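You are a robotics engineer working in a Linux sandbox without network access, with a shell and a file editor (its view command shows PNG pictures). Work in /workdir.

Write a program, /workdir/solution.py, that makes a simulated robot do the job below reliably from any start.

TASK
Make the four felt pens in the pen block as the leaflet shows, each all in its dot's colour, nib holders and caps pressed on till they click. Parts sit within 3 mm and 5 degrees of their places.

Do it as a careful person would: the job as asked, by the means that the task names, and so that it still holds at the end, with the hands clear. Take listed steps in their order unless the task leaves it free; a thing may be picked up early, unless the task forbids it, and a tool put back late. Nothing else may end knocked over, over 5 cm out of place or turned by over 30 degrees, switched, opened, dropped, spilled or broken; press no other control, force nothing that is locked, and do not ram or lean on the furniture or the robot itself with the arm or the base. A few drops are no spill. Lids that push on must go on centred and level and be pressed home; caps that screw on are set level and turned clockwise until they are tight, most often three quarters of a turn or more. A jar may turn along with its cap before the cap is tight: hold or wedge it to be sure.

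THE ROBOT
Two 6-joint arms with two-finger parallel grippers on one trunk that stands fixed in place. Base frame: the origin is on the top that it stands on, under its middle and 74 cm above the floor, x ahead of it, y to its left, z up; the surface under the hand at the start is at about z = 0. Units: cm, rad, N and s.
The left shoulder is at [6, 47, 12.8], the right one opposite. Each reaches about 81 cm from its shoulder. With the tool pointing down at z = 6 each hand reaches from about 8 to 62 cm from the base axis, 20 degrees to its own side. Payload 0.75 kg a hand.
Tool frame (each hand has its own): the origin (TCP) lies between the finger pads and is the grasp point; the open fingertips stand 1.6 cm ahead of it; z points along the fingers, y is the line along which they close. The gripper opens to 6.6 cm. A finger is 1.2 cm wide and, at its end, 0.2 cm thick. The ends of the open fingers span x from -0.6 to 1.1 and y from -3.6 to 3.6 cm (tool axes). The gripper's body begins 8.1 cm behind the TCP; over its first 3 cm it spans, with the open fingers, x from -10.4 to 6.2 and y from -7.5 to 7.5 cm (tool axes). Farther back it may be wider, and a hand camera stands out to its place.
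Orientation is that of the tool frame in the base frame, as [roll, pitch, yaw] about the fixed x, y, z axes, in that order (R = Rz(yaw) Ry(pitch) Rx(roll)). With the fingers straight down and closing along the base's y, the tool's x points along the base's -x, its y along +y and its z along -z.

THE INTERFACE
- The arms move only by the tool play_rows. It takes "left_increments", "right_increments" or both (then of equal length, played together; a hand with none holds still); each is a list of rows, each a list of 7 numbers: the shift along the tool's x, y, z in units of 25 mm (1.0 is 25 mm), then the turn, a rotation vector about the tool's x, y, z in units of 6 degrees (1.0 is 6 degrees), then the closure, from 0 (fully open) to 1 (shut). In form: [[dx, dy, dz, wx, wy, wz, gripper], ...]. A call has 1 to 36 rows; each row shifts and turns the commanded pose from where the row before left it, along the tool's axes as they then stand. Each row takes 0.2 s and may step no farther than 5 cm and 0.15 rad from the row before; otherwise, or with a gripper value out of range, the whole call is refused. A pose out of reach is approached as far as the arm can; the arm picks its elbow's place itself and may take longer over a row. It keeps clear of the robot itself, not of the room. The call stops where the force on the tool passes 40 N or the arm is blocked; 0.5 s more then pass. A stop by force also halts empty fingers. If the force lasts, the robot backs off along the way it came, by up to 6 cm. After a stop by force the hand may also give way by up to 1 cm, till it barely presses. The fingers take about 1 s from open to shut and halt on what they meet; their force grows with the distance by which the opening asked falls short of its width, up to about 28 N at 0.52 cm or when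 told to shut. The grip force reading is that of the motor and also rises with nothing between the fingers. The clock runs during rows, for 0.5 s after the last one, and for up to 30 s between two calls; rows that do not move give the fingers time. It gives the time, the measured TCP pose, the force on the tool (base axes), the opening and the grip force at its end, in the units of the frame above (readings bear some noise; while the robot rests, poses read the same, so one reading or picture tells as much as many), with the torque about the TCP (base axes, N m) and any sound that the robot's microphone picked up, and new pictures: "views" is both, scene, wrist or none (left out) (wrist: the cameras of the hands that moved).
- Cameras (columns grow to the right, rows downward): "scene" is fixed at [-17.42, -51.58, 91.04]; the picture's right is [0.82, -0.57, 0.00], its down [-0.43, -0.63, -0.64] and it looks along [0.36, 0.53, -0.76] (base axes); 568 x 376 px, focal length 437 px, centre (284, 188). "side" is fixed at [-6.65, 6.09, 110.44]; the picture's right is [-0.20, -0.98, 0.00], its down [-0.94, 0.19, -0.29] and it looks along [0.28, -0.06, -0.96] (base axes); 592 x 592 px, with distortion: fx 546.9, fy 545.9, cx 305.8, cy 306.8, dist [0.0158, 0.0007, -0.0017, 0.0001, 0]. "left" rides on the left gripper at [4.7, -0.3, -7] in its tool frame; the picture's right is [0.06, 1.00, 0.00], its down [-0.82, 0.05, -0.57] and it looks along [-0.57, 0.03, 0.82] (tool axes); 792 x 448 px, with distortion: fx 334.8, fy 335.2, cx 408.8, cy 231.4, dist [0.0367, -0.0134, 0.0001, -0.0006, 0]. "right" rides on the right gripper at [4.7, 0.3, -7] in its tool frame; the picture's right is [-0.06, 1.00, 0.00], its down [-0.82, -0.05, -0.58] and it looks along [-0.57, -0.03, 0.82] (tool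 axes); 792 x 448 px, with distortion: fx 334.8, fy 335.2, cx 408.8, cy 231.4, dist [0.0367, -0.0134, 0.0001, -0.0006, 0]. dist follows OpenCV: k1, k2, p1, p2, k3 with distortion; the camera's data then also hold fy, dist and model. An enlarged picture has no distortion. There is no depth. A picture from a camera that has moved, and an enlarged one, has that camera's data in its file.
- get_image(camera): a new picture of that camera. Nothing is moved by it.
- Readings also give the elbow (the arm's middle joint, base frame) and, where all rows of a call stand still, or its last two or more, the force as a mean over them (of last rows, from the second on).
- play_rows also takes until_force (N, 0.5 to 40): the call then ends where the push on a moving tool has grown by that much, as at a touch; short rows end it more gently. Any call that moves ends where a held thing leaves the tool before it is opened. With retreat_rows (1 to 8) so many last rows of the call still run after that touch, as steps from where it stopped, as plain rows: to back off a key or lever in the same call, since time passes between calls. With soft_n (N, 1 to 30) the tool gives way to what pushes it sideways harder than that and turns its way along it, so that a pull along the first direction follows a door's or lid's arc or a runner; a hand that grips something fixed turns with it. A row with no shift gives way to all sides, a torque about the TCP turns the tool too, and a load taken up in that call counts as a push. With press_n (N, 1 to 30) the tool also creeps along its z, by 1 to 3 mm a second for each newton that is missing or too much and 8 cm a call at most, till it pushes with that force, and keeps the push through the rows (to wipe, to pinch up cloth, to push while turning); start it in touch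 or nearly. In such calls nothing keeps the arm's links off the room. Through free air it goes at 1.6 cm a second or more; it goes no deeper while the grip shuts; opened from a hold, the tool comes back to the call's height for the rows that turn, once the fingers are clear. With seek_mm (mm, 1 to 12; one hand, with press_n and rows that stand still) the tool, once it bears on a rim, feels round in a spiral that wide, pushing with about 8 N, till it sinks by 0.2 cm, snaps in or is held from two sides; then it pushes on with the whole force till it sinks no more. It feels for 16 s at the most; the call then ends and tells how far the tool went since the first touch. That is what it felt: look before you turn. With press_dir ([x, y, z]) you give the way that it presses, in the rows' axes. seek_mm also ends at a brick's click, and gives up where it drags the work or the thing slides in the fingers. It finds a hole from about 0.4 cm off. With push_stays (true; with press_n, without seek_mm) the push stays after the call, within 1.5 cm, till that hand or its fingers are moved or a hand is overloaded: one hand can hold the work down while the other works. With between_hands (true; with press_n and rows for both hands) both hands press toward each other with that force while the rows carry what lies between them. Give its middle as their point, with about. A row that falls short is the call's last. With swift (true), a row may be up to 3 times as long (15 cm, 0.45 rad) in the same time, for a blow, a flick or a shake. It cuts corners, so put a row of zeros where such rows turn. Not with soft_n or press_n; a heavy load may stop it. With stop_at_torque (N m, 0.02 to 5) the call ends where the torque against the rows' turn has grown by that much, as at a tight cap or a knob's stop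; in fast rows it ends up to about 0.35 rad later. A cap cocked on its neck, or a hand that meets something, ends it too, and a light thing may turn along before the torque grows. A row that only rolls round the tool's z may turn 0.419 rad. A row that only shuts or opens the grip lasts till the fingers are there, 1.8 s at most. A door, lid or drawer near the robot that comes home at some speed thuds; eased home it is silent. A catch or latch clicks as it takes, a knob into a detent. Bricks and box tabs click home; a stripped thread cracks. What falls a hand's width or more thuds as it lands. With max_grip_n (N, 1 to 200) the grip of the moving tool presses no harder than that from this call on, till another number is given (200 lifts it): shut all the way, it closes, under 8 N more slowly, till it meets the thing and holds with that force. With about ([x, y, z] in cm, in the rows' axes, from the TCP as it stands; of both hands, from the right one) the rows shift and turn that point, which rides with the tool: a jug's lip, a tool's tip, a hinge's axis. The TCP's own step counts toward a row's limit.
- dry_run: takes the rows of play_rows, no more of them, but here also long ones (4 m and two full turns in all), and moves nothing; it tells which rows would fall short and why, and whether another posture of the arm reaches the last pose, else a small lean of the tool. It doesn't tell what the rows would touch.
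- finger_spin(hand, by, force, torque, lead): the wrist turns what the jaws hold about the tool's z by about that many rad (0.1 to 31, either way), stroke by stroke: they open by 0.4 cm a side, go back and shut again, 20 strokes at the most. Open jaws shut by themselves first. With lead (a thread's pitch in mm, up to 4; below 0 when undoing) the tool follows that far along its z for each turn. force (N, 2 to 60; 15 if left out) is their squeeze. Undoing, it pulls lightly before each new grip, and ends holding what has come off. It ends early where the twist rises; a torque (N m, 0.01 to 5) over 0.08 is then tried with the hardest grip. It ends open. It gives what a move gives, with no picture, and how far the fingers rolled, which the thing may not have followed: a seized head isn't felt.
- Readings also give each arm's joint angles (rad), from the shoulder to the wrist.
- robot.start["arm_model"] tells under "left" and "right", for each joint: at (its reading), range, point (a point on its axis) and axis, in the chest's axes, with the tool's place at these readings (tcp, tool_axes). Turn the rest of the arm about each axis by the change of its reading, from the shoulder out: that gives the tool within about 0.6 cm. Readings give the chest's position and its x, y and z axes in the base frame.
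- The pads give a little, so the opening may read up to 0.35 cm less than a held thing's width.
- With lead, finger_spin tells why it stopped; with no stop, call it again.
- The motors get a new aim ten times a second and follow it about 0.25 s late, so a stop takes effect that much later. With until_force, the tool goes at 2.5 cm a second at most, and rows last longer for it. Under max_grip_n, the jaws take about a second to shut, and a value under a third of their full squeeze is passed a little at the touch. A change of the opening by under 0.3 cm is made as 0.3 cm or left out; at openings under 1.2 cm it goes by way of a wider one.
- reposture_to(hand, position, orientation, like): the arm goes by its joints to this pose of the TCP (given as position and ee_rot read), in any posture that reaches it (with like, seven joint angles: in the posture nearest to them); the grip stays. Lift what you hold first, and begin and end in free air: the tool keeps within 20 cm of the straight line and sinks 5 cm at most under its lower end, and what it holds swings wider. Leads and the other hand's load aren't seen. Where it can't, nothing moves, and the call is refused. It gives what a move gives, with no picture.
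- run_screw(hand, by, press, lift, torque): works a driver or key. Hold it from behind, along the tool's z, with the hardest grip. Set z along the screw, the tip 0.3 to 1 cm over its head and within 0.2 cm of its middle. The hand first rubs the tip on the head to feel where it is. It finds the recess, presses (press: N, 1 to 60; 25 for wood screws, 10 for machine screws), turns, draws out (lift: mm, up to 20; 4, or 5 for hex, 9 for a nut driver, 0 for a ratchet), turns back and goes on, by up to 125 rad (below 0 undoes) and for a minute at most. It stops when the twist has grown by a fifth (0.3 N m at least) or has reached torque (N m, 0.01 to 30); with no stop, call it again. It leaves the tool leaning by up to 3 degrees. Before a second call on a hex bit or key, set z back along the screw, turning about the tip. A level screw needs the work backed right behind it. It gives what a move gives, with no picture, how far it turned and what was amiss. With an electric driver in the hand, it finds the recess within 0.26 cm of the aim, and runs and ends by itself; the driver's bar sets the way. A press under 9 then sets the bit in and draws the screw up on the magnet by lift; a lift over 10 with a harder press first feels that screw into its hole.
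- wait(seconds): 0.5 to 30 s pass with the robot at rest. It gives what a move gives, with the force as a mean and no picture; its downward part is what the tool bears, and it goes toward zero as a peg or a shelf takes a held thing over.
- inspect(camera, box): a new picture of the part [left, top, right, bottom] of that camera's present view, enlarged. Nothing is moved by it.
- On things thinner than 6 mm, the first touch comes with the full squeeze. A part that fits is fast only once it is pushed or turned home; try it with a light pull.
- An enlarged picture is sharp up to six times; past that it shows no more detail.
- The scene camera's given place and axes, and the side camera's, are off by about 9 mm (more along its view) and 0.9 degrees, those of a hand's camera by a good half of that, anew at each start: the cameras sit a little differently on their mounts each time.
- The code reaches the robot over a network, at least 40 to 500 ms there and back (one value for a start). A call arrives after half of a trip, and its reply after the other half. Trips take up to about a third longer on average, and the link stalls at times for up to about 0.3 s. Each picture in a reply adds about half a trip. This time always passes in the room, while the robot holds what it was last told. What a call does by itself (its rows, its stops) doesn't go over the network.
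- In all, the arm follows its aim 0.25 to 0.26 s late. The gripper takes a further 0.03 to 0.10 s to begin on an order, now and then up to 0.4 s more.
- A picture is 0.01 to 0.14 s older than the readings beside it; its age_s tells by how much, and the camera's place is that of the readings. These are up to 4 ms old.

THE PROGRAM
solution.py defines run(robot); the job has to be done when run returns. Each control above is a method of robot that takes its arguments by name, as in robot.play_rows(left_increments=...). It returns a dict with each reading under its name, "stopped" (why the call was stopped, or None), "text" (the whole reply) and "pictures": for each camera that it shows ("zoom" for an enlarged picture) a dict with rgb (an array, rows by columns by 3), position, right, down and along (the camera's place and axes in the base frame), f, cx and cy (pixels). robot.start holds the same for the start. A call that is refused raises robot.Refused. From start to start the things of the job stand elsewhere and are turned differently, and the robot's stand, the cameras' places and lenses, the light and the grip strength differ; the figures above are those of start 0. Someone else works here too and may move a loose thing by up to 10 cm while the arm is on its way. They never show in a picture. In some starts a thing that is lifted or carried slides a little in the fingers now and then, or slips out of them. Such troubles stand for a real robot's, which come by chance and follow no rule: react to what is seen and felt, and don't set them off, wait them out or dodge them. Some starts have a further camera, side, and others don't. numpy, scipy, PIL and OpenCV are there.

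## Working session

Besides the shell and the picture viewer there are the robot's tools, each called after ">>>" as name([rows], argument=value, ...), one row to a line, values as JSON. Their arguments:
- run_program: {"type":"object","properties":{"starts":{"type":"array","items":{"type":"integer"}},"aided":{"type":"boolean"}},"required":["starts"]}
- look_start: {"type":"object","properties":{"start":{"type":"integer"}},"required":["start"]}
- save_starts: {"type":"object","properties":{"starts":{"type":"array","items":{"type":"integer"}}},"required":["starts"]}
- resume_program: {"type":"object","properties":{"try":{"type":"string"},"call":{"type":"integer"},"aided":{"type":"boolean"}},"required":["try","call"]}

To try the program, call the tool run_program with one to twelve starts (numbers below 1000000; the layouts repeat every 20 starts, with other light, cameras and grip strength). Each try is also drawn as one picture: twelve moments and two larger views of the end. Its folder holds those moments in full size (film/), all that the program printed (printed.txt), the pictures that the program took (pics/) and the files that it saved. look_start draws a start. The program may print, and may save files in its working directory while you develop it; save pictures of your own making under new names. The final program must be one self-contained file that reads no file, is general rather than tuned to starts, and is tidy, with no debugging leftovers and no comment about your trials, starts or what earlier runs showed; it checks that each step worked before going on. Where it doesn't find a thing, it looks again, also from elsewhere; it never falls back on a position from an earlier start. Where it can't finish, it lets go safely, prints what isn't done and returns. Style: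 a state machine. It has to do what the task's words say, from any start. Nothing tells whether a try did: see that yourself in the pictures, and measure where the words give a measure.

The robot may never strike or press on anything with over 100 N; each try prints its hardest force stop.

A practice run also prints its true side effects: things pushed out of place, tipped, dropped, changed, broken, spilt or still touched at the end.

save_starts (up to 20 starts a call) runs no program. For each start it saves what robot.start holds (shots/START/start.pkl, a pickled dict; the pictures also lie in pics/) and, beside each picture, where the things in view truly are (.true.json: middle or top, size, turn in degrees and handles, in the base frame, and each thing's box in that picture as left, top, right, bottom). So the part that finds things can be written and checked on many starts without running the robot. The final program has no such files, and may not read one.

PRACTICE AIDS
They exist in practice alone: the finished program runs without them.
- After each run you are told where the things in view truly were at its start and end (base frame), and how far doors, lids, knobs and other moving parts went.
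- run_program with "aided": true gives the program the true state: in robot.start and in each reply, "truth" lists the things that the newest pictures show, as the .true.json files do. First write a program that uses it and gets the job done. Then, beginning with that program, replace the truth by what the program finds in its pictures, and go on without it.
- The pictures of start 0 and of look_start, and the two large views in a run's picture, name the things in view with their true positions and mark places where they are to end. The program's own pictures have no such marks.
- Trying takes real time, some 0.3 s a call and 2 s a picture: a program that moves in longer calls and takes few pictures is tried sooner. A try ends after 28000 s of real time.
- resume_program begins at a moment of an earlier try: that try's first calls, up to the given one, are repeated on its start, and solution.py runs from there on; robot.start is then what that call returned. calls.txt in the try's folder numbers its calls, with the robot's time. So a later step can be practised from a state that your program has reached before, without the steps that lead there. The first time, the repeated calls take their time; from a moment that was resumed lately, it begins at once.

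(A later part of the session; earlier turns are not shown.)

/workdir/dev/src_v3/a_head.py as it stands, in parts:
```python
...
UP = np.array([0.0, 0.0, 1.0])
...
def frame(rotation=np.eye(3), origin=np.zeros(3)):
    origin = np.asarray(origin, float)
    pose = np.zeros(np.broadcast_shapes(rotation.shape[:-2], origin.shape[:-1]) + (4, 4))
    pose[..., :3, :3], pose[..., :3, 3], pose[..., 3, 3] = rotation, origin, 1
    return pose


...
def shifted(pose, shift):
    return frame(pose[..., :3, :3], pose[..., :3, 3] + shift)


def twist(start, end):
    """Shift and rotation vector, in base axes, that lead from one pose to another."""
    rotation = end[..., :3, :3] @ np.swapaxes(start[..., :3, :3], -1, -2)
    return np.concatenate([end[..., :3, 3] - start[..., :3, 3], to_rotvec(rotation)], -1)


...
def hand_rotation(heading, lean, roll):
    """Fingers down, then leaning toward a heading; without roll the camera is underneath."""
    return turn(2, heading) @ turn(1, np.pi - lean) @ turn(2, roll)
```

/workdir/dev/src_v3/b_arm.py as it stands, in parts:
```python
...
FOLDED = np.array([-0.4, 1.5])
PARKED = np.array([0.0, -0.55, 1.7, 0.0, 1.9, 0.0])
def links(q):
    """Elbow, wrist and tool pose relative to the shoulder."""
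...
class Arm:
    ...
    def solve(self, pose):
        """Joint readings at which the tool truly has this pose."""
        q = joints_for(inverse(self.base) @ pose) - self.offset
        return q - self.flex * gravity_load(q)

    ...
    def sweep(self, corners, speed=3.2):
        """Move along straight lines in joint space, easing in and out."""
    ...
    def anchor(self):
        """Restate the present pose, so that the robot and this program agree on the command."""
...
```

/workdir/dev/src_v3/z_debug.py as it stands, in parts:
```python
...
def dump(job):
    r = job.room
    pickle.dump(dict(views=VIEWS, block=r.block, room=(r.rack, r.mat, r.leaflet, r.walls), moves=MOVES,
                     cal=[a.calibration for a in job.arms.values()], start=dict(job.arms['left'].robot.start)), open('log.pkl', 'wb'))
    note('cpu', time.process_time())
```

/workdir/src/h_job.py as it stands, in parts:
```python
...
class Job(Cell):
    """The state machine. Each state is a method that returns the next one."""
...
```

```bash
cd /workdir; cat src/h_job.py src/z_debug.py
```

```text
# ---------------------------------------------------------------- the job

PATIENCE = 8
SNUG = (0.15, 0.03, 0.15, 0.015, 0.05)
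SLID = (0.5, 0.03, 0.7, 0.015, 0.2)
FREE_ENTRY, ONTO_BEAD = ((0.8, 0.38), (1.4, 0.7)), ((0.8, 0.15),)
POKES = np.vstack([np.zeros((2, 3)), 0.15 * circle(6), 0.3 * circle(8)])


class Job(Cell):
    """The state machine. Each state is a method that returns the next one."""

    def __init__(self, robot):
        super().__init__(robot)
        self.pick_pose = self.place_pose = self.rest = self.target = None
        self.setbacks = Counter()
        self.surveys = self.inspections = self.retries = 0
        self.clicked = set()

    def run(self):
        state = self.prepare
        while state:
            try:
                state = state()
            except Setback as setback:
                note("SETBACK", setback)
                print(f"Setback: {setback}.")
                key = self.part and self.part.key
                self.setbacks[key] += 1
                self.failures[key, self.hold and self.hold.style] += 1
                self.retries += 1
                give_up = self.setbacks.total() > 3 * PATIENCE or self.retries > PATIENCE
                state = None if give_up else self.recover
        self.finish()

    # ---- getting to know the table

    def prepare(self):
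        """Raise both arms and find the block."""
        for arm in self.arms.values():
            arm.sweep([np.r_[arm.q[0], FOLDED, arm.q[3:]], PARKED])
            arm.anchor()
        for name, y in (("left", -2), ("right", -8), ("left", 8), ("right", -18)):
            view = self.look_at(self.arms[name], [30, y, 4], 37, [0.4, 0, -1])
            self.room.block = view and find_block(view, (30, -5, 0), (14, 26, 0.3))
            if self.room.block is not None:
                return self.calibrate
        raise Setback("the pen block is not to be seen")

    def calibrate(self):
        """Look at the block from many sides to learn where hands and cameras truly are."""
        views = []
        for arm in self.arms.values():
            target = apply(block_pose(self.room.block), [-1.2, 0, 0])
            q, lines = viewpoints(arm, target, 26, self.obstacles(arm), self.spheres(arm),
                                  np.arange(8) * np.pi / 4, 4.0)
            q = q[(lines[:, 2] < -0.7) & (np.abs(q[:, 3]) < 1.8)]
            chosen = [q[np.argmin(np.abs(q[:, 3:] - [0, 1.2, 0]).sum(1))]]
            while len(chosen) < 8:
                apart = length((q[:, None] - np.array(chosen)) * [2, 1.5, 1.5, 1, 1, 0.5]).min(1)
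                chosen.append(q[np.argmax(apart)])
            own = []
            while chosen:
                self.travel(arm, chosen.pop(np.argmin([np.abs(c - arm.q).max() for c in chosen])))
                own.append(arm.look())
            arm.fingertips = find_fingertips(own)
            views += own
        for _ in range(3):
            self.room.block, count = calibrate_on_block(views, self.room.block)
        if count < 11:
            raise Setback("the arms could not be calibrated")
        self.views += views
        for view in self.views:
            view.update()
        self.dots = read_dots(views, self.room.block)
        return self.survey

    def survey(self):
        """Look over the table, from other places each time, until all parts are found."""
        aside = np.zeros(3) if not self.surveys else 3 * turn(2, 2.4 * self.surveys)[:, 0]
        self.surveys += 1
        for station in STATIONS[:FIRST_STATIONS]:
            self.visit(station, aside)
        self.room.map(self.views)
        self.loose, self.finds, self.examined = {}, [], []
        pens = self.review_pens() if self.surveys > 1 else []
        self.search(self.views[::-1], self.views)
        self.search_pens(pens)
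        self.look_closer()
        for station in STATIONS[FIRST_STATIONS:]:
            if self.missing():
                self.visit(station, aside)
                self.search(self.views[-1:], self.views)
                self.look_closer()
        if self.surveys > 1:
            self.accept(0.47)
        note("found", self.missing(), self.room.rack, self.room.mat, self.room.leaflet, self.room.walls)
        return self.choose

    def review_pens(self):
        """Look at the pens from both sides and strike off what has gone; gives the views."""
        middle = np.r_[self.room.block[:2], 11.0]
        views = [self.look_at(self.arms[name], middle, 27, [1, side, -1], 10)
                 for name, side in (("left", -0.4), ("right", 0.4))]
        views = [view for view in views if view]
        for colour in COLOURS if views else ():
            for level in range(len(KINDS))[::-1]:
                key = KINDS[level], colour
                if key in self.seated:
                    if any(self.find_on_pen((kind, colour), views) for kind in KINDS[level:][:2]):
                        break
                    del self.seated[key]
        return views

    def search_pens(self, views):
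        """Look for missing parts on the pens; a holder or cap that has not clicked is loose."""
        for colour in COLOURS:
            for key in [(kind, colour) for kind in KINDS if (kind, colour) not in self.seated]:
                part = key in self.missing() and self.find_on_pen(key, views)
                if part and (part.long or key in self.clicked):
                    self.seated[key] = self.seat(part)
                    continue
                if part:
                    self.loose[key] = part
                break

    def find_on_pen(self, key, views):
        """A part as the views show it at its seat or just above, or None."""
        seat, recorded = self.seat(Part(*key, None)), key in self.seated
        part, score = self.measure_upright(seat, views, seat.height, 0.1 if recorded else 0.3)
        x, y, z = part.ends[1] - seat.ends[1]
        note("review", part, score, np.array([x, y, z]))
        likely = score > (0.35 if recorded else 0.55)
        return part if likely and np.hypot(x, y) < 0.8 and -0.6 < z < 1.2 else None

    def measure_upright(self, part, views, pivot, height_doubt):
        """Fit a part that should stand in or on a pen; gives it and how well the views agree."""
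        part, doubt = part.copy(), np.array([0.3, 0.3, height_doubt, 0.015, 0.015])
        floor = self.pen(part.colour)[2] + 0.2 + RIM["core" if part.kind == "core" else "barrel"]
        score = refine(part, views, doubt, self.parts(), 0.6, floor, pivot)
        sharpen(part, views, doubt * [0.7, 0.7, 0.7, 1, 1], pivot, self.parts(), floor)
        return part, score

    # ---- taking a part

    def due(self):
        """The parts of the leaflet's present step, for the pen farthest from their arm first."""
        spent = self.setbacks + self.detours
        for kind in KINDS:
            colours = [colour for colour in self.dots if (kind, colour) not in self.seated
                       and all(spent[any_kind, colour] < PATIENCE for any_kind in KINDS)]
            if colours:
                order = colours[::-1] if kind in LONG else colours
                return [(kind, colour) for colour in order]
        return []

    def choose(self):
        """Take a part that can go straight to its pen, else one that can be laid down better."""
        self.part = self.hold = self.rest = None
        self.views = []
        due = self.due()
        if not due:
            return self.inspect
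        ways = []
        for part in [self.loose[key] for key in due if key in self.loose]:
            ways.append((*self.direct_way(part), part, None))
            if ways[-1][0] < 7:
                break
        else:
            for *_, part, _ in list(ways):
                picks = self.options(part, [hold for arm in self.arms.values()
                                            for hold in holds(arm, part, range(0, 181, 15))])
                cost, hold, rest = self.detour(part, picks)
                cost += 2 + 5 * self.detours[part.key]
                ways.append((cost, hold, hold and picks[hold][1], part, rest))
        cost, *way = min(ways, key=lambda way: way[0], default=(np.inf,))
        note("ways", [round(float(w[0]), 1) for w in ways])
        if not np.isfinite(cost):
            self.part = Part(*due[0], None)
            self.setbacks[due[0]] += 1
            raise Setback(f"the {self.part} is {'out of reach' if ways else 'not to be seen'}")
        self.hold, self.pick_pose, self.part, self.rest = way
        return self.pick

    def pick(self):
        """Measure the part from two distances, grip it and lift it."""
        arm, part, grip = self.hold.arm, self.part, self.hold.pose
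        known = self.pick_pose @ inverse(grip)
        doubt = np.array([0.4, 0.4, 0.3, 0.02, 0.02] if part.standing else [0.3, 0.4, 0.4, 0.1, 0.06])
        arm.grip(2 * part.radius + SPARE_OPENING)
        self.travel(arm, arm.solve(self.pick_pose @ frame(origin=-6 * UP)))
        for closer in (False, True):
            if closer:
                arm.glide(part.pose @ grip @ frame(origin=-2.5 * UP))
            views = [arm.look(part.ends)]
            part.pose = known
            score = refine(part, views, doubt, self.parts(), 0.6, sunk(part))
            strength, _ = sharpen(part, views, 0.6 * doubt, self.hold.height, self.parts(), sunk(part))
            if score + strength < 0.95 or part.kind == "cap" and wrong_way_round(part, views):
                note("pick", score, strength)
                raise Setback(f"the {part} is not where it was")
        note("pick", score, strength, part.middle - part.copy(known).middle, part.axis)
        on_pen = self.on_pen(part)
        if on_pen:
            self.place_pose, self.target = part.pose @ grip, self.measure_pen(views)
        arm.settle(part.pose @ grip, GRIP_DEPTH * UP, 0.13, 3)
        self.in_hand = frame(inverse(grip)[:3, :3], apply(inverse(arm.pose()), part.at(0)) * [1, 0, 1])
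        note("settled", apply(inverse(arm.pose()), part.at(0)) - inverse(grip)[:3, 3], arm.load)
        arm.grip(0.0)
        arm.send([arm.aim] * 2)
        if not self.holding():
            raise Setback(f"the {part} is not in the fingers")
        del self.loose[part.key]
        self.retries = 0
        if on_pen:
            self.measure_held(arm.look(self.held().ends))
            return self.insert
        self.clicked.discard(part.key)
        way_out = unit(part.axis * part.axis[2]) if part.standing else UP
        arm.glide(shifted(arm.pose(), 4.0 * way_out), force=0)
        return self.lay_down if self.rest else self.align

    def on_pen(self, part):
        """Whether a holder or cap is so far over its pen that it stays there by itself."""
        x, y, z = part.at(0) - self.pen(part.colour)
        return not part.long and part.axis[2] > 0.9 and np.hypot(x, y) < 0.8 and 7 < z < TOP[part.kind] - 0.5

    def holding(self):
        return (self.in_hand is not None and self.hold.arm.closure == 1
                and abs(self.hold.arm.opening + 0.17 - 2 * self.part.radius) < 0.55)

    def measure_held(self, view):
        """Find how the part sits in the fingers, searching wider if it has slid; gives how far."""
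        if not self.holding():
            raise Setback(f"the {self.part} has left the fingers")
        before = self.part.copy(self.in_hand)
        pivot = apply(inverse(self.in_hand), GRIP_DEPTH * UP)[2]

        def fit(slide, *doubts):
            part = before.copy(before.pose @ frame(origin=slide * UP))
            for doubt in doubts:
                strength, count = sharpen(part, [view], doubt, pivot - slide, held=True)
            moved = length(part.ends - before.ends).max()
            return (strength - 0.3 - 0.02 * moved) * count, strength, moved, part.pose

        fits = [fit(0, SNUG)]
        if fits[0][1] < 0.55 or fits[0][2] > 0.4:
            fits += [fit(slide, SLID, SNUG) for slide in (0, -1, 1)]
        _, strength, moved, in_hand = max(fits, key=lambda fit: fit[0])
        note("held", strength, len(fits), twist(frame(), inverse(self.in_hand) @ in_hand)[:5])
        if strength < 0.35:
            raise Setback(f"the {self.part} cannot be made out in the fingers")
        self.in_hand, self.hold.pose = in_hand, inverse(in_hand)
        return moved

    def lay_down(self):
        """Set the part on a free spot, turned so that it can be taken up in a better way."""
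        arm = self.hold.arm
        self.detours[self.part.key] += 1
        self.measure_held(arm.look(self.held().ends))
        if self.rest is None or not self.options(self.rest, [self.hold]):
            self.rest = self.detour(self.part, {self.hold: (0, None)})[2] or self.part
        options = self.options(self.rest, [self.hold])
        pose = options[self.hold][1] if options else self.pick_pose
        self.travel(arm, arm.solve(shifted(pose, 4 * UP)))
        arm.glide(shifted(pose, 0.6 * UP))
        arm.glide(shifted(pose, -0.25 * UP), 0.3, force=0)
        if not self.holding():
            raise Setback(f"the {self.part} has left the fingers")
        self.loose[self.part.key] = self.held()
        self.let_go()
        return self.choose

    def let_go(self):
        arm = self.hold.arm
        if arm.clicks and self.on_pen(self.held()):
            self.clicked.add(self.part.key)
        arm.grip(2 * self.part.radius + SPARE_OPENING)
        self.in_hand, arm.clicks = None, 0
        arm.glide(arm.pose() @ frame(origin=-5 * UP), force=0)

    # ---- fitting it

    def over(self, height):
        """Tool pose that holds the part upright over the target, its lower end at a height."""
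        planned = (self.place_pose @ self.in_hand)[:3, :3]
        upright = from_rotvec(np.cross(planned[:, 2], UP)) @ planned
        return frame(upright, self.target + height * UP) @ inverse(self.in_hand)

    def lookouts(self):
        """Two tool poses beside the pen from which the camera sees its top past the held part."""
        arm, kind = self.hold.arm, self.part.kind
        hover = self.over(TOP[kind] + 1.5)
        offsets = np.vstack([radius * circle(16) + rise * UP
                             for radius in (2.0, 3.0, 4.5, 6.0, 8.0) for rise in (0, 2.5)])
        poses = shifted(hover, offsets)
        heights = (3.0,) if kind == "barrel" else (TOP[kind] - 0.5, TOP[kind] - 2.5)
        marks = np.vstack([self.target + 1.2 * circle(8) + height * UP for height in heights])
        rows = arm.pixels(poses, marks)[0][..., 1]
        seen = (rows > 15) & (rows < 185)
        others = [part for part in self.seated.values() if part.colour != self.part.colour]
        for index, pose in enumerate(poses):
            for part in others + [self.held(pose)]:
                seen[index] &= part.hits(apply(pose, arm.mount[:3, 3]), marks)[0] > 1
        merit = seen.mean(1) - 0.04 * np.abs(offsets).sum(1) - 5 * (arm.room(arm.solve(poses)) < 0)
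        obstacles, spheres = self.obstacles(arm), self.spheres(arm)
        needed = min(0.8, clearance(obstacles, hover[None], spheres)[0] - 0.1)
        for share in (0.25, 0.5, 0.75, 1.0):
            merit -= 2 * (clearance(obstacles, shifted(hover, share * offsets), spheres, 1.0) < needed)
        first = np.argmax(merit)
        second = np.argmax(merit + 0.1 * np.minimum(length((offsets - offsets[first])[:, :2]), 4))
        note("lookouts", offsets[first], merit[first], offsets[second], merit[second])
        return poses[second], poses[first]

    def measure_hole(self, views):
        """Where the barrel's foot belongs, from the dots and holes near it."""
        block, foot = block_pose(self.room.block), self.pen(self.part.colour)
        information, pull, count = np.eye(3) / 0.3**2, np.zeros(3), 0
        for view in views:
            for index, pixel in zip(*trace_marks(view, block)):
                mark, ray = apply(block, BLOCK_MARKS[index]), unit(view.ray(pixel))
                weight = (np.eye(3) - np.outer(ray, ray)) / (0.02 + 0.005 * length(mark - foot)) ** 2
                information += weight
                pull += weight @ (view.eye - mark)
                count += 1
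        note("hole", count, np.linalg.solve(information, pull))
        if count < 2:
            raise Setback("the block's holes are not where they were")
        return foot + np.linalg.solve(information, pull)

    def measure_pen(self, views):
        """Where the foot of an upright pen would be whose top is where the views show it."""
        top = self.seated["holder" if self.part.kind == "cap" else "barrel", self.part.colour]
        pivot = RIM[self.part.kind] - SEAT[top.kind]
        top, score = self.measure_upright(top, views, pivot, 0.04)
        foot = top.at(pivot) - RIM[self.part.kind] * UP
        note("pen", score, foot - self.pen(top.colour), top.axis)
        if score < 0.35:
            raise Setback(f"the {top} is not where it was")
        return foot

    def align(self):
        """Carry the part to its pen and measure both from the posture in which they will meet."""
        arm, kind = self.hold.arm, self.part.kind
        options = self.seat_options(self.part, [self.hold])
        if not options:
            return self.lay_down
        self.place_pose, self.target = options[self.hold][1], self.pen(self.part.colour)
        views = []
        for pose in self.lookouts():
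            if views:
                arm.glide(self.over(TOP[kind] + 1.5))
                arm.glide(pose)
            else:
                self.travel(arm, arm.solve(pose))
            marks = self.target + np.array([[0, 0, TOP[kind]], [0, 0, TOP[kind] - 3]])
            views.append(arm.look(np.vstack([self.held().ends, marks]), 2.0))
            if self.measure_held(views[-1]) > 0.9:
                return self.align
        self.target = self.measure_hole(views) if kind == "barrel" else self.measure_pen(views)
        arm.glide(self.over(TOP[kind] + 1.5))
        arm.glide(self.over(TOP[kind] + 0.7))
        self.measure_held(arm.look(self.held().ends))
        return self.insert

    def tip(self):
        """The held part's lower end, relative to the target."""
        return self.held().at(0) - self.target

    def poke(self, rim, offset, pushes):
        """Lower the part by each of some depths past a rim; gives whether it follows far enough."""
        arm = self.hold.arm
        arm.settle(shifted(self.over(rim + 0.4), offset), self.in_hand[:3, 3], (0.08, 0.08, 0.25), 4)
        above = self.tip() - rim * UP
        for depth, enough in pushes:
            arm.glide(shifted(self.over(rim - depth), offset), 0.3, force=0)
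            note("poke", rim, above, self.tip() - rim * UP, arm.load)
            if self.tip()[2] < rim - enough:
                return True
            if arm.load > 6:
                break
        return False

    def pass_rim(self, rim, pushes):
        """Get the part's lower end past a rim, trying round about if it lands on it."""
        arm = self.hold.arm
        for offset in POKES:
            if self.poke(rim, offset, pushes):
                self.target = self.target + offset
                return True
            arm.glide(shifted(self.over(rim + 0.4), offset), 0.6, force=0)
            self.measure_held(arm.look(self.held().ends))
        return False

    def insert(self):
        """Start the part into its hole or onto its neck; a holder first has to pass the core."""
        kind = self.part.kind
        self.hold.arm.clicks = 0
        rim = RIM[kind] if self.part.long else TOP[kind]
        if not self.on_pen(self.held()) and not self.pass_rim(rim, FREE_ENTRY):
            raise Setback(f"the {self.part} does not go in")
        if kind == "holder":
            self.pass_rim(RIM[kind], ONTO_BEAD)
        return self.lower if self.part.long else self.press

    def lower(self):
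        """Let a barrel or core down to the bottom; a core drops the last bit if it is held low."""
        arm, part = self.hold.arm, self.part
        height = SEAT[part.kind]
        if part.kind == "core":
            fingers = apply(self.hold.pose, hand_spheres(2 * part.radius)[:, :3])
            lowest = fingers[length(fingers[:, :2]) < 1.6, 2].min(initial=part.height)
            height = max(height, TOP["core"] + 0.5 - lowest)
        arm.glide(self.over(height), 0.7, force=0)
        note("seat", height, self.tip() - height * UP, arm.load)
        if self.tip()[2] > height + 0.6:
            raise Setback(f"the {part} sticks on its way in")
        self.let_go()
        return self.check

    def press(self):
        """Push a holder or cap down harder and harder till it clicks."""
        arm, part = self.hold.arm, self.part
        height = SEAT[part.kind]
        arm.glide(self.over(height), 0.4, force=0)
        note("seat", self.tip() - height * UP, arm.load, arm.clicks)
        for force in (6, 10, 14, 18, 22, 26, 30):
            if arm.clicks or arm.load > 32:
                break
            goal = self.over(min(height, self.tip()[2] - 0.3))
            arm.follow(np.tile(arm.solve(goal), (3, 1)), force)
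            note("press", force, self.tip() - height * UP, arm.load, arm.clicks)
        arm.ease_off()
        self.let_go()
        if part.key not in self.clicked:
            raise Setback(f"the {part} did not click")
        return self.check

    def check(self):
        """See that the part stays where it belongs."""
        due = self.part.copy(frame(origin=self.target + SEAT[self.part.kind] * UP))
        seen, score = self.measure_upright(due, [self.hold.arm.look(due.ends)], due.height - 1, 0.3)
        note("check", score, seen.middle - due.middle, seen.axis)
        if score < 0.3 or length(seen.middle - due.middle) > 0.7:
            raise Setback(f"the {due} is not in its place")
        self.seated[due.key] = self.seat(due)
        self.retries = 0
        return self.choose

    def inspect(self):
        """A last look at all pens; what is amiss is taken up again."""
        count = len(self.seated)
        self.inspections += 1
        self.review_pens()
        return self.survey if len(self.seated) < count and self.inspections < 3 else None

    # ---- setbacks

    def recover(self):
        """Get the hand free, then go on with the part if it is still held, else look again."""
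        if self.room.chart is None:
            return self.prepare
        if self.holding() and not self.on_pen(self.held()):
            arm, held = self.hold.arm, self.held()
            self.loose.pop(held.key, None)
            x, y, z = held.at(0) - self.pen(held.colour)
            rise = TOP[held.kind] + 1.5 - z if np.hypot(x, y) < 1.5 else 5 - held.ends[:, 2].min()
            if rise > 0:
                arm.glide(shifted(arm.pose(), rise * UP), force=0)
            if self.retries > 1:
                self.rest = None
            return self.lay_down if self.rest or self.retries > 1 else self.align
        if self.in_hand is not None:
            self.let_go()
        self.part = self.hold = None
        self.views = []
        return self.survey

    def set_down(self):
        """Lower what is held till it bears on something, and let go of it."""
        arm = self.hold.arm
        while self.held().ends[:, 2].min() > 0:
            goal = shifted(arm.pose(), -UP)
            arm.glide(goal, 0.5, force=0)
            if arm.pose()[2, 3] > goal[2, 3] + 0.5:
                break
        self.let_go()

    def finish(self):
        """Leave the hands empty and clear of the work, and report."""
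        steps = [self.lay_down, self.set_down] if self.holding() and not self.on_pen(self.held()) else []
        for step in steps + [self.let_go]:
            with suppress(Setback):
                if self.in_hand is not None:
                    step()
        for arm in self.arms.values():
            with suppress(Setback):
                self.travel(arm, PARKED)
        undone = [f"{colour} {kind}" for kind in KINDS for colour in COLOURS
                  if (kind, colour) not in self.seated]
        print("Not done: " + ", ".join(undone) if undone else "All four pens are made.")


def run(robot):
    job = Job(robot)
    try:
        job.run()
    finally:
        dump(job)


# ---- development aids
import pickle, time
np.set_printoptions(precision=2, suppress=True, linewidth=200, floatmode='fixed')
VIEWS, MOVES, NOTES, JOB = [], [], open('notes.txt', 'w'), []
def note(*words):
    print('v%d' % (len(VIEWS) - 1), *[('%.2f' % w if isinstance(w, (float, np.floating)) else w) for w in words], file=NOTES, flush=True)
_view_init = View.__init__
def _init(self, arm, picture):
    _view_init(self, arm, picture)
    j = JOB[0]
    VIEWS.append(dict(target=j.target, name=arm.name, q=arm.q.copy(), opening=arm.opening, tag=STATE[0],
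                      picture={k: v for k, v in picture.items() if k != 'rgb'},
                      parts=[(p.kind, p.colour, p.pose) for p in j.parts()], in_hand=j.in_hand,
                      part=j.part and (j.part.kind, j.part.colour)))
View.__init__ = _init
_send = Arm.send
def _send2(self, aims):
    q0 = self.q
    try: _send(self, aims)
    finally: MOVES.append(dict(name=self.name, q0=q0, q=self.q, aims=joints_for(inverse(self.base) @ np.array(aims)), text=self.text, force=self.force, v=len(VIEWS), tag=STATE[0]))
_listen = Arm.listen
def _listen2(self, reply):
    _listen(self, reply); self.text = reply.get('text', '')
    for h in re.findall('heard.*|.*leant.*', self.text): note(h)
Arm.listen = _listen2
Arm.send = _send2
STATE = ['']
def _wrap(name):
    f = getattr(Job, name)
    def g(self):
        STATE[0] = name
        if not JOB: JOB.append(self)
        if name in ('pick', 'survey', 'lay_down', 'recover', 'inspect', 'finish'): note('==', name, self.part if name not in ('choose', 'survey') else '', 'cpu %.0f' % time.process_time(),
             '%s lean %d roll %d h %.1f' % (self.hold.arm.name, self.hold.lean, self.hold.roll, self.hold.height) if name == 'pick' else '')
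        return f(self)
    setattr(Job, name, g)
for _n in ('prepare', 'calibrate', 'survey', 'choose', 'pick', 'align', 'insert', 'inspect', 'press', 'lower', 'check', 'lay_down', 'recover', 'finish'):
    if hasattr(Job, _n): _wrap(_n)
def dump(job):
    r = job.room
    pickle.dump(dict(views=VIEWS, block=r.block, room=(r.rack, r.mat, r.leaflet, r.walls), moves=MOVES,
                     cal=[a.calibration for a in job.arms.values()], start=dict(job.arms['left'].robot.start)), open('log.pkl', 'wb'))
    note('cpu', time.process_time())
```

```bash
cd /workdir/dev; cat mk.sh; ls; cat e4.py 2>/dev/null || cat ../src/e4.py; cat exp_base.py | head -60; cat rejob.py; cat feas.py
```

```text
#!/bin/bash
cd /workdir/src && cat "$@" > ../solution.py && python3 -m py_compile ../solution.py && wc -l ../solution.py
an1.py
an2.py
an3.py
b.sh
cal1.py
cal2.py
cal3.py
cal4.py
cal5.py
cal_block.pkl
cal_rack.pkl
e1.py
e2.py
e3.py
e4.py
ed.py
exp_base.py
fake.py
feas.py
hand1.py
k2.py
kin.py
lag1.py
lag2.py
lag3.py
layouts.pkl
layouts.py
mk.sh
mont.py
off.py
ortho.py
ov.py
rejob.py
sheet.py
sm.sh
src_v1
src_v2
src_v3
t1.py
t10.py
t11.py
t12.py
t13.py
t14.py
t15.py
t16.py
t17.py
t18.py
t19.py
t2.py
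t20.py
t21.py
t22.py
t23.py
t24.py
t25.py
t26.py
t27.py
t28.py
t29.py
t3.py
t30.py
t31.py
t32.py
t33.py
t4.py
t5.py
t6.py
t7.py
t8.py
t9.py
truth.py
def anchor(a,p,R):
    r=a.r.reposture_to(hand=a.h,position=[float(x) for x in p],orientation=[float(x) for x in Rot.from_matrix(R).as_euler('xyz')])
    a.p=np.array(p,float);a.R=R;a.last=r;a.log(r,'anchor');
def rows_to(p0,R0,wps):
    rows=[]
    for p,R in wps:
        p=np.array(p,float);rows.append([float(x) for x in [*(R0.T@(p-p0)/2.5),*(np.degrees(logv(R0.T@R))/6),0]]);p0,R0=p,R
    return rows
def tilt(az,th,flip=0):
    return rv([0,0,np.radians(az)])@rv([0,-np.radians(th),0])@DOWN@rv([0,0,flip])
def run(robot):
    a=A(robot,'left');b=A(robot,'right')
    anchor(b,[30,-35,28],down(0));anchor(a,[24,50,28],down(0))
    def dry(tag,wps):
        t=robot.dry_run(right_increments=rows_to(b.p,b.R,wps))['text'];print(tag,'::',t[:330].replace('\n',' '))
    for z in (2,14,26):
        for y in (0,-8,-16,-24):
            dry(f'down z{z} y{y}',[([28,y,z],down(0)),([2,y,z],down(0))])
    for z in (2,14):
        for y in (0,-16):
            dry(f'down90 z{z} y{y}',[([28,y,z],down(90)),([2,y,z],down(90))])
        for x in (2,8,14):
            dry(f'downy z{z} x{x}',[([x,-25,z],down(0)),([x,0,z],down(0))])
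    for az in (20,45,70):
        for y in (10,0,-10):
            dry(f'tilt50 az{az} y{y}',[([38,y,12],tilt(az,50)),([15,y,12],tilt(az,50))])
    cam=robot.start['pictures']['side'];P=np.array([34,-24,25.])
    z=np.array([.55,.83,0]);M=P-7*z;v=M-cam['position'];v/=np.linalg.norm(v);z=z-(z@v)*v;z/=np.linalg.norm(z)
    d=M-cam['position'];u=cam['cx']+cam['f']*(d@cam['right'])/(d@cam['along']);w=cam['cy']+cam['f']*(d@cam['down'])/(d@cam['along'])
    box=[u-75,w-75,u+75,w+75]
    R1=np.stack([v,np.cross(z,v),z],1);R2=R1@rv([0,0,np.pi/2])
    b.go(P,R1,hold=2,tag='front');b.zoom(box,cam='side')
    b.go(g=0.7,hold=6,tag='front');b.zoom(box,cam='side')
    b.go(P,R2,hold=2,tag='sideview');b.zoom(box,cam='side')
    b.go(P,R1@rv([0,0,-np.pi/2]),hold=2,tag='sideview2');b.zoom(box,cam='side')
    save()
import numpy as np, pickle, time, os
from scipy.spatial.transform import Rotation as Rot
LOG=[]
def rpy(a): return Rot.from_euler('xyz',a).as_matrix()
def rv(v): return Rot.from_rotvec(v).as_matrix()
def logv(R): return Rot.from_matrix(R).as_rotvec()
DOWN=np.diag([-1.,1,-1])
def down(yaw=0,pitch=0,roll=0):
    return rv([0,0,np.radians(yaw)])@DOWN@rv([0,np.radians(pitch),0])@rv([np.radians(roll),0,0])
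class A:
    def __init__(s,robot,h):
        s.r=robot;s.h=h;s.last=robot.start
        s.p=np.array(robot.start[h+'_position'],float);s.R=rpy(robot.start[h+'_ee_rot']);s.g=0.
    def pose(s): return np.array(s.last[s.h+'_position']),rpy(s.last[s.h+'_ee_rot'])
    def log(s,r,tag):
        d={k:v for k,v in r.items() if k!='pictures'}
        d['cams']={c:{k:v for k,v in p.items() if k!='rgb'} for c,p in r.get('pictures',{}).items()}
        d['tag']=tag;d['hand']=s.h;d['cmd']=(s.p.copy(),s.R.copy());LOG.append(d)
    def go(s,p=None,R=None,g=None,step=2.5,hold=0,tag='',show=True,**kw):
        p=s.p if p is None else np.array(p,float);R=s.R if R is None else R
        if g is not None: s.g=g
        w=logv(s.R.T@R)
        n=int(max(1,np.ceil(np.linalg.norm(p-s.p)/step),np.ceil(np.linalg.norm(w)/0.12)))
        rows=[];Rc=s.R
        for i in range(n):
            rows.append([*(Rc.T@(p-s.p)/n/2.5),*(np.degrees(w/n)/6),s.g]);Rc=Rc@rv(w/n)
        rows+= [[0,0,0,0,0,0,s.g]]*hold
        rows=[[float(x) for x in r] for r in rows]
        for i in range(0,len(rows),36):
            r=s.r.play_rows(**{s.h+'_increments':rows[i:i+36]},**kw)
        s.p=p;s.R=R;s.last=r;s.log(r,tag)
        if show: s.show(tag)
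        return r
    def show(s,tag=''):
        r=s.last;p,R=s.pose()
        print(f"{tag:10s} t={r['clock']:.1f} cmd {np.round(s.p,2)} err {np.round(p-s.p,2)} rot {np.round(np.degrees(logv(R@s.R.T)),2)} F {r[s.h+'_wrist_force']} w {r[s.h+'_gripper_width']} gf {r[s.h+'_grasp_force']} stop {r['stopped']}")
    def zoom(s,box,tag='',cam=None):
        r=s.r.inspect(camera=cam or s.h,box=[int(b) for b in box]);r.update({k:v for k,v in s.last.items() if k not in r});s.log(r,'zoom '+tag);return r['pictures']['zoom']
    def img(s,tag='',cam=None):
        r=s.r.get_image(camera=cam or s.h);r.update({k:v for k,v in s.last.items() if k not in r});s.log(r,'img '+tag);return r['pictures'][cam or s.h]
def save(): pickle.dump(LOG,open('log.pkl','wb'))
from off import *
from solution import *
np.set_printoptions(precision=2,suppress=True,linewidth=200,floatmode='fixed')
def rejob(run,i,chart=True):
    L,arms,V=load('/workdir/runs/'+run)
    j=Job(R0(L['start']));j.arms=arms;j.room=Room(arms.values());j.room.block=L['block']
    first=[k for k,v in enumerate(V.metas) if v['tag'] not in('prepare','calibrate','survey')]
    if chart: j.room.chart=table_chart(V[:first[0]] if first else V)
    j.room.rack,j.room.mat,j.room.leaflet,j.room.walls=L['room']
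    j.dots=read_dots([V[k] for k,v in enumerate(V.metas) if v['tag']=='calibrate'],j.room.block)
    m=V[i].meta
    for k,c,p in m['parts']:
        p=Part(k,c,p);(j.seated if length(p.middle-j.seat(p).middle)<0.3 else j.loose)[p.key]=p
    for a in arms.values(): a.q=PARKED.copy();a.opening=FULL_OPENING
    a=arms[m['name']];a.q=m['q'];a.opening=m['opening']
    if m['part']: j.part=Part(*m['part'],None)
    if m['in_hand'] is not None:
        j.in_hand=m['in_hand'];j.part.pose=a.pose()@j.in_hand
        j.hold=Hold(a,apply(inverse(j.in_hand),UP)[2],0,0,1,0);j.hold.pose=inverse(j.in_hand);a.closure=1
    j.target=m.get('target')
    return j,a,V,L
from off import *
import time
np.set_printoptions(precision=2,suppress=True,linewidth=200)
LY=pickle.load(open('/workdir/dev/layouts.pkl','rb'))
name={'barrel':'pen barrel','core':'ink core','holder':'nib holder','cap':'jumbo cap'}
class Ch:
    def at(s,p): return np.ones(len(p))
def world(i,rng):
    st=pickle.load(open(f'/workdir/shots/{i}/start.pkl','rb'));J=S.Job(R0(st));R=J.room
    T=truth(i);l=LY[i];R.block=np.r_[l['block'][0]+.7,l['block'][1],4,0];R.leaflet=l['leaflet'];R.mat=l['mat'];R.chart=Ch()
    P=J.loose
    for k in S.KINDS:
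        for c in S.COLOURS:
            t=T[c+' '+name[k]];p=S.Part(k,c,None);m=np.array(t['centre'])
            if k in('barrel','core') or m[2]>2.6: p.pose=S.frame(origin=[m[0],m[1],.8])
            else:
                rot=S.turn(2,rng.uniform(0,6.28))@S.turn(1,np.pi/2+(.19 if k=='holder' else 0))
                p.pose=S.frame(rot,m-rot[:,2]*p.height/2)
                p.pose[2,3]=(1.28 if k=='holder' else 1.05)+(.8 if m[2]>1.4 else 0)
            P[k,c]=p
    xy=np.array([p.middle[:2] for (k,c),p in P.items() if k in('barrel','core')])
    d=np.mean([P['barrel',c].middle-P['core',c].middle for c in S.COLOURS],0)
    R.rack=np.r_[xy.mean(0),np.arctan2(d[1],d[0])];R.walls=(R.block[0]+40.5,R.block[1]-68)
    return J
if __name__=='__main__':
  N=[];S.note=lambda *a:N.append(a)
  for i in map(int,sys.argv[1:]):
    J=world(i,np.random.default_rng(i));out=[];t0=time.time()
    while J.due() and len(out)<24:
        try: J.choose()
        except S.Setback as e:
            out.append('STUCK');k=J.due()[0];J.seated[k]=J.seat(J.loose.pop(k));continue
        h=J.hold;out.append('%s%d%s%.0f%s'%(h.arm.name[0],h.lean,'^' if h.roll else '_',min(N[-1][1]),'*' if J.rest else ''))
        if J.rest: J.loose[J.part.key]=J.rest
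        else: J.seated[J.part.key]=J.seat(J.loose.pop(J.part.key))
    print('%2d'%i,J.room.block[:2].round(),' '.join(out),'%.0fs'%(time.time()-t0),flush=True)
```

```bash
cd /workdir; cat > src/p_probe.py <<'EOF'

import pickle
def note(*a): pass
def run(robot):
    job = Job(robot)
    for arm in job.arms.values():
        arm.sweep([np.r_[arm.q[0], FOLDED, arm.q[3:]], PARKED])
        arm.anchor()
    rng = np.random.default_rng(0)
    out = []
    for name, count in (("right", 700), ("left", 200)):
        arm = job.arms[name]
        s = 1 if name == "right" else -1
        done = 0
        while done < count:
            p = np.array([rng.uniform(2, 30), s * rng.uniform(-56, -6), rng.choice([1.0, 2.0, 4.0, 8.0, 14.0])])
            pose = frame(hand_rotation(rng.uniform(0, 6.28), np.radians(rng.choice([0, 15, 25, 35, 45, 55, 65, 78])), rng.choice([0, np.pi])), p)
            q = arm.solve(pose)
            m = q * arm.mirror
            if not (np.all(m > [-1.5, -1.5, 0.56, -2.4, 0.25, -3.0]) and np.all(m < [2.2, 1.3, 3.0, 2.4, 2.1, 3.0])):
                continue
            up = arm.solve(shifted(pose, 10 * UP))
            if np.abs(up - q).max() > 1: continue
            path = np.vstack([np.linspace(arm.q, up, 14)[1:], np.linspace(up, q, 4)[1:]])
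            rows, last = [], arm.aim
            for aim in arm.base @ links(path)[2]:
                step = twist(last, aim); back = last[:3, :3].T
                rows.append(np.r_[back @ step[:3] / 2.5, np.degrees(back @ step[3:]) / 6, 0.5].tolist()); last = aim
            try:
                text = robot.dry_run(**{name + "_increments": rows})["text"]
            except robot.Refused as e:
                text = "REFUSED " + str(e)
            out.append((name, q, pose, path, text)); done += 1
    pickle.dump(out, open("probe.pkl", "wb"))
    for o in out[:12]: print(o[1].round(2), o[4][:400])
EOF
dev/mk.sh a_head.py b_arm.py c_view.py d_parts.py e_world.py e2_room.py f_plan.py g_cell.py h_job.py p_probe.py
```

```text
2060 ../solution.py
```

>>> run_program(starts=[30])

```text
start 30: the program ran to its end; ended at 102 s after 904 calls; force stops 0; side effects: none; picture: runs/018_start30/film.png
truly, at the start (base frame, cm): red pen barrel middle [29.5, 30.1, 5.3], turned -90.0 degrees; red ink core middle [22.5, 35.2, 5.7], turned -90.0 degrees; yellow pen barrel middle [29.6, 40.1, 5.3], turned -90.0 degrees; yellow ink core middle [22.5, 25.2, 5.7], turned -90.0 degrees; green pen barrel middle [29.5, 25.1, 5.3], turned -90.0 degrees; green ink core middle [22.6, 40.2, 5.7], turned -90.0 degrees; blue pen barrel middle [29.5, 35.1, 5.3], turned -90.0 degrees; blue ink core middle [22.5, 30.2, 5.7], turned -90.0 degrees; red nib holder middle [16.1, -13.7, 0.9], turned -60.0 degrees; red jumbo cap middle [10.0, -21.9, 1.1], turned -104.0 degrees; yellow nib holder middle [21.3, -31.8, 1.6], turned 176.0 degrees; yellow jumbo cap middle [26.7, -33.1, 1.8], turned -175.0 degrees; green nib holder middle [32.6, -35.5, 1.6], turned -24.0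 degrees; green jumbo cap middle [30.5, -30.5, 2.8], turned -90.0 degrees; blue nib holder middle [21.1, -43.7, 1.7], turned -126.0 degrees; blue jumbo cap middle [40.3, -39.4, 1.1], turned -175.0 degrees
truly, at the end (base frame, cm): red pen barrel middle [29.5, 30.1, 5.3], turned -90.0 degrees; red ink core middle [22.5, 35.2, 5.7], turned -90.0 degrees; yellow pen barrel middle [29.6, 40.1, 5.3], turned -90.0 degrees; yellow ink core middle [22.5, 25.2, 5.7], turned -90.0 degrees; green pen barrel middle [29.5, 25.1, 5.3], turned -90.0 degrees; green ink core middle [22.6, 40.2, 5.7], turned -90.0 degrees; blue pen barrel middle [29.5, 35.1, 5.3], turned -90.0 degrees; blue ink core middle [22.5, 30.2, 5.7], turned -90.0 degrees; red nib holder middle [16.1, -13.7, 0.9], turned -60.0 degrees; red jumbo cap middle [10.0, -21.9, 1.1], turned -104.0 degrees; yellow nib holder middle [21.3, -31.8, 1.6], turned 176.0 degrees; yellow jumbo cap middle [26.7, -33.1, 1.8], turned -175.0 degrees; green nib holder middle [32.6, -35.5, 1.6], turned -24.0 degrees; green jumbo cap middle [30.5, -30.5, 2.8], turned -90.0 degrees; blue nib holder middle [21.1, -43.7, 1.7], turned -126.0 degrees; blue jumbo cap middle [40.3, -39.4, 1.1], turned -175.0 degrees
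[ 0.31 -0.44  2.76 -0.    0.82  0.21] every row is in reach
[ 1.01  0.4   1.61 -0.39  2.02 -0.43] right hand would fall short: row 11, 12, 13 (row 11: joint 5 at its end (1 is at the shoulder); short by 2.2 cm and 0.122 rad; another posture of the arm reaches the last pose)
[ 0.96  0.2   1.82 -0.    1.12 -1.28] every row is in reach
[-0.01 -0.32  2.72 -0.    0.74 -2.29] right hand would fall short: row 15, 16 (row 15: the arm would meet the robot's body; short by 0.4 cm and 0.0 rad; no clear posture reaches the last pose from here; it does with the tool turned by [-0.175, 0.192, 0.0] rad about the base axes)
[ 1.22 -0.59  2.77 -0.    0.97  0.44] right hand would fall short: row 15, 16 (row 15: the arm would meet the robot's body; short by 1.6 cm and 0.0 rad; no clear posture reaches the last pose from here)
[ 0.56 -0.09  2.34  0.64  1.17  0.95] every row is in reach
[ 1.2   0.19  2.25  0.58  1.12 -2.47] every row is in reach
[0.75 0.6  2.27 1.58 1.35 0.27] every row is in reach
[ 0.35  0.12  2.82  1.28  1.18 -2.93] right hand would fall short: row 16 (row 16: the arm would meet the robot's body; short by 2.4 cm and 0.017 rad; no clear posture reaches the last pose from here; it does with the tool turned by [-0.227, -0.14, 0.0] rad about the base axes)
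[-0.5  -0.68  2.88  1.04  0.78 -1.75] every row is in reach
[ 0.16 -0.56  2.38 -0.    1.32  0.94] every row is in reach
[ 1.35 -0.9   2.66 -0.3   1.91 -0.53] right hand would fall short: row 12, 13, 14, 15, 16 (row 12: joint 5 at its end (1 is at the shoulder); short by 0.3 cm and 0.035 rad; no clear posture reaches the last pose from here)
```

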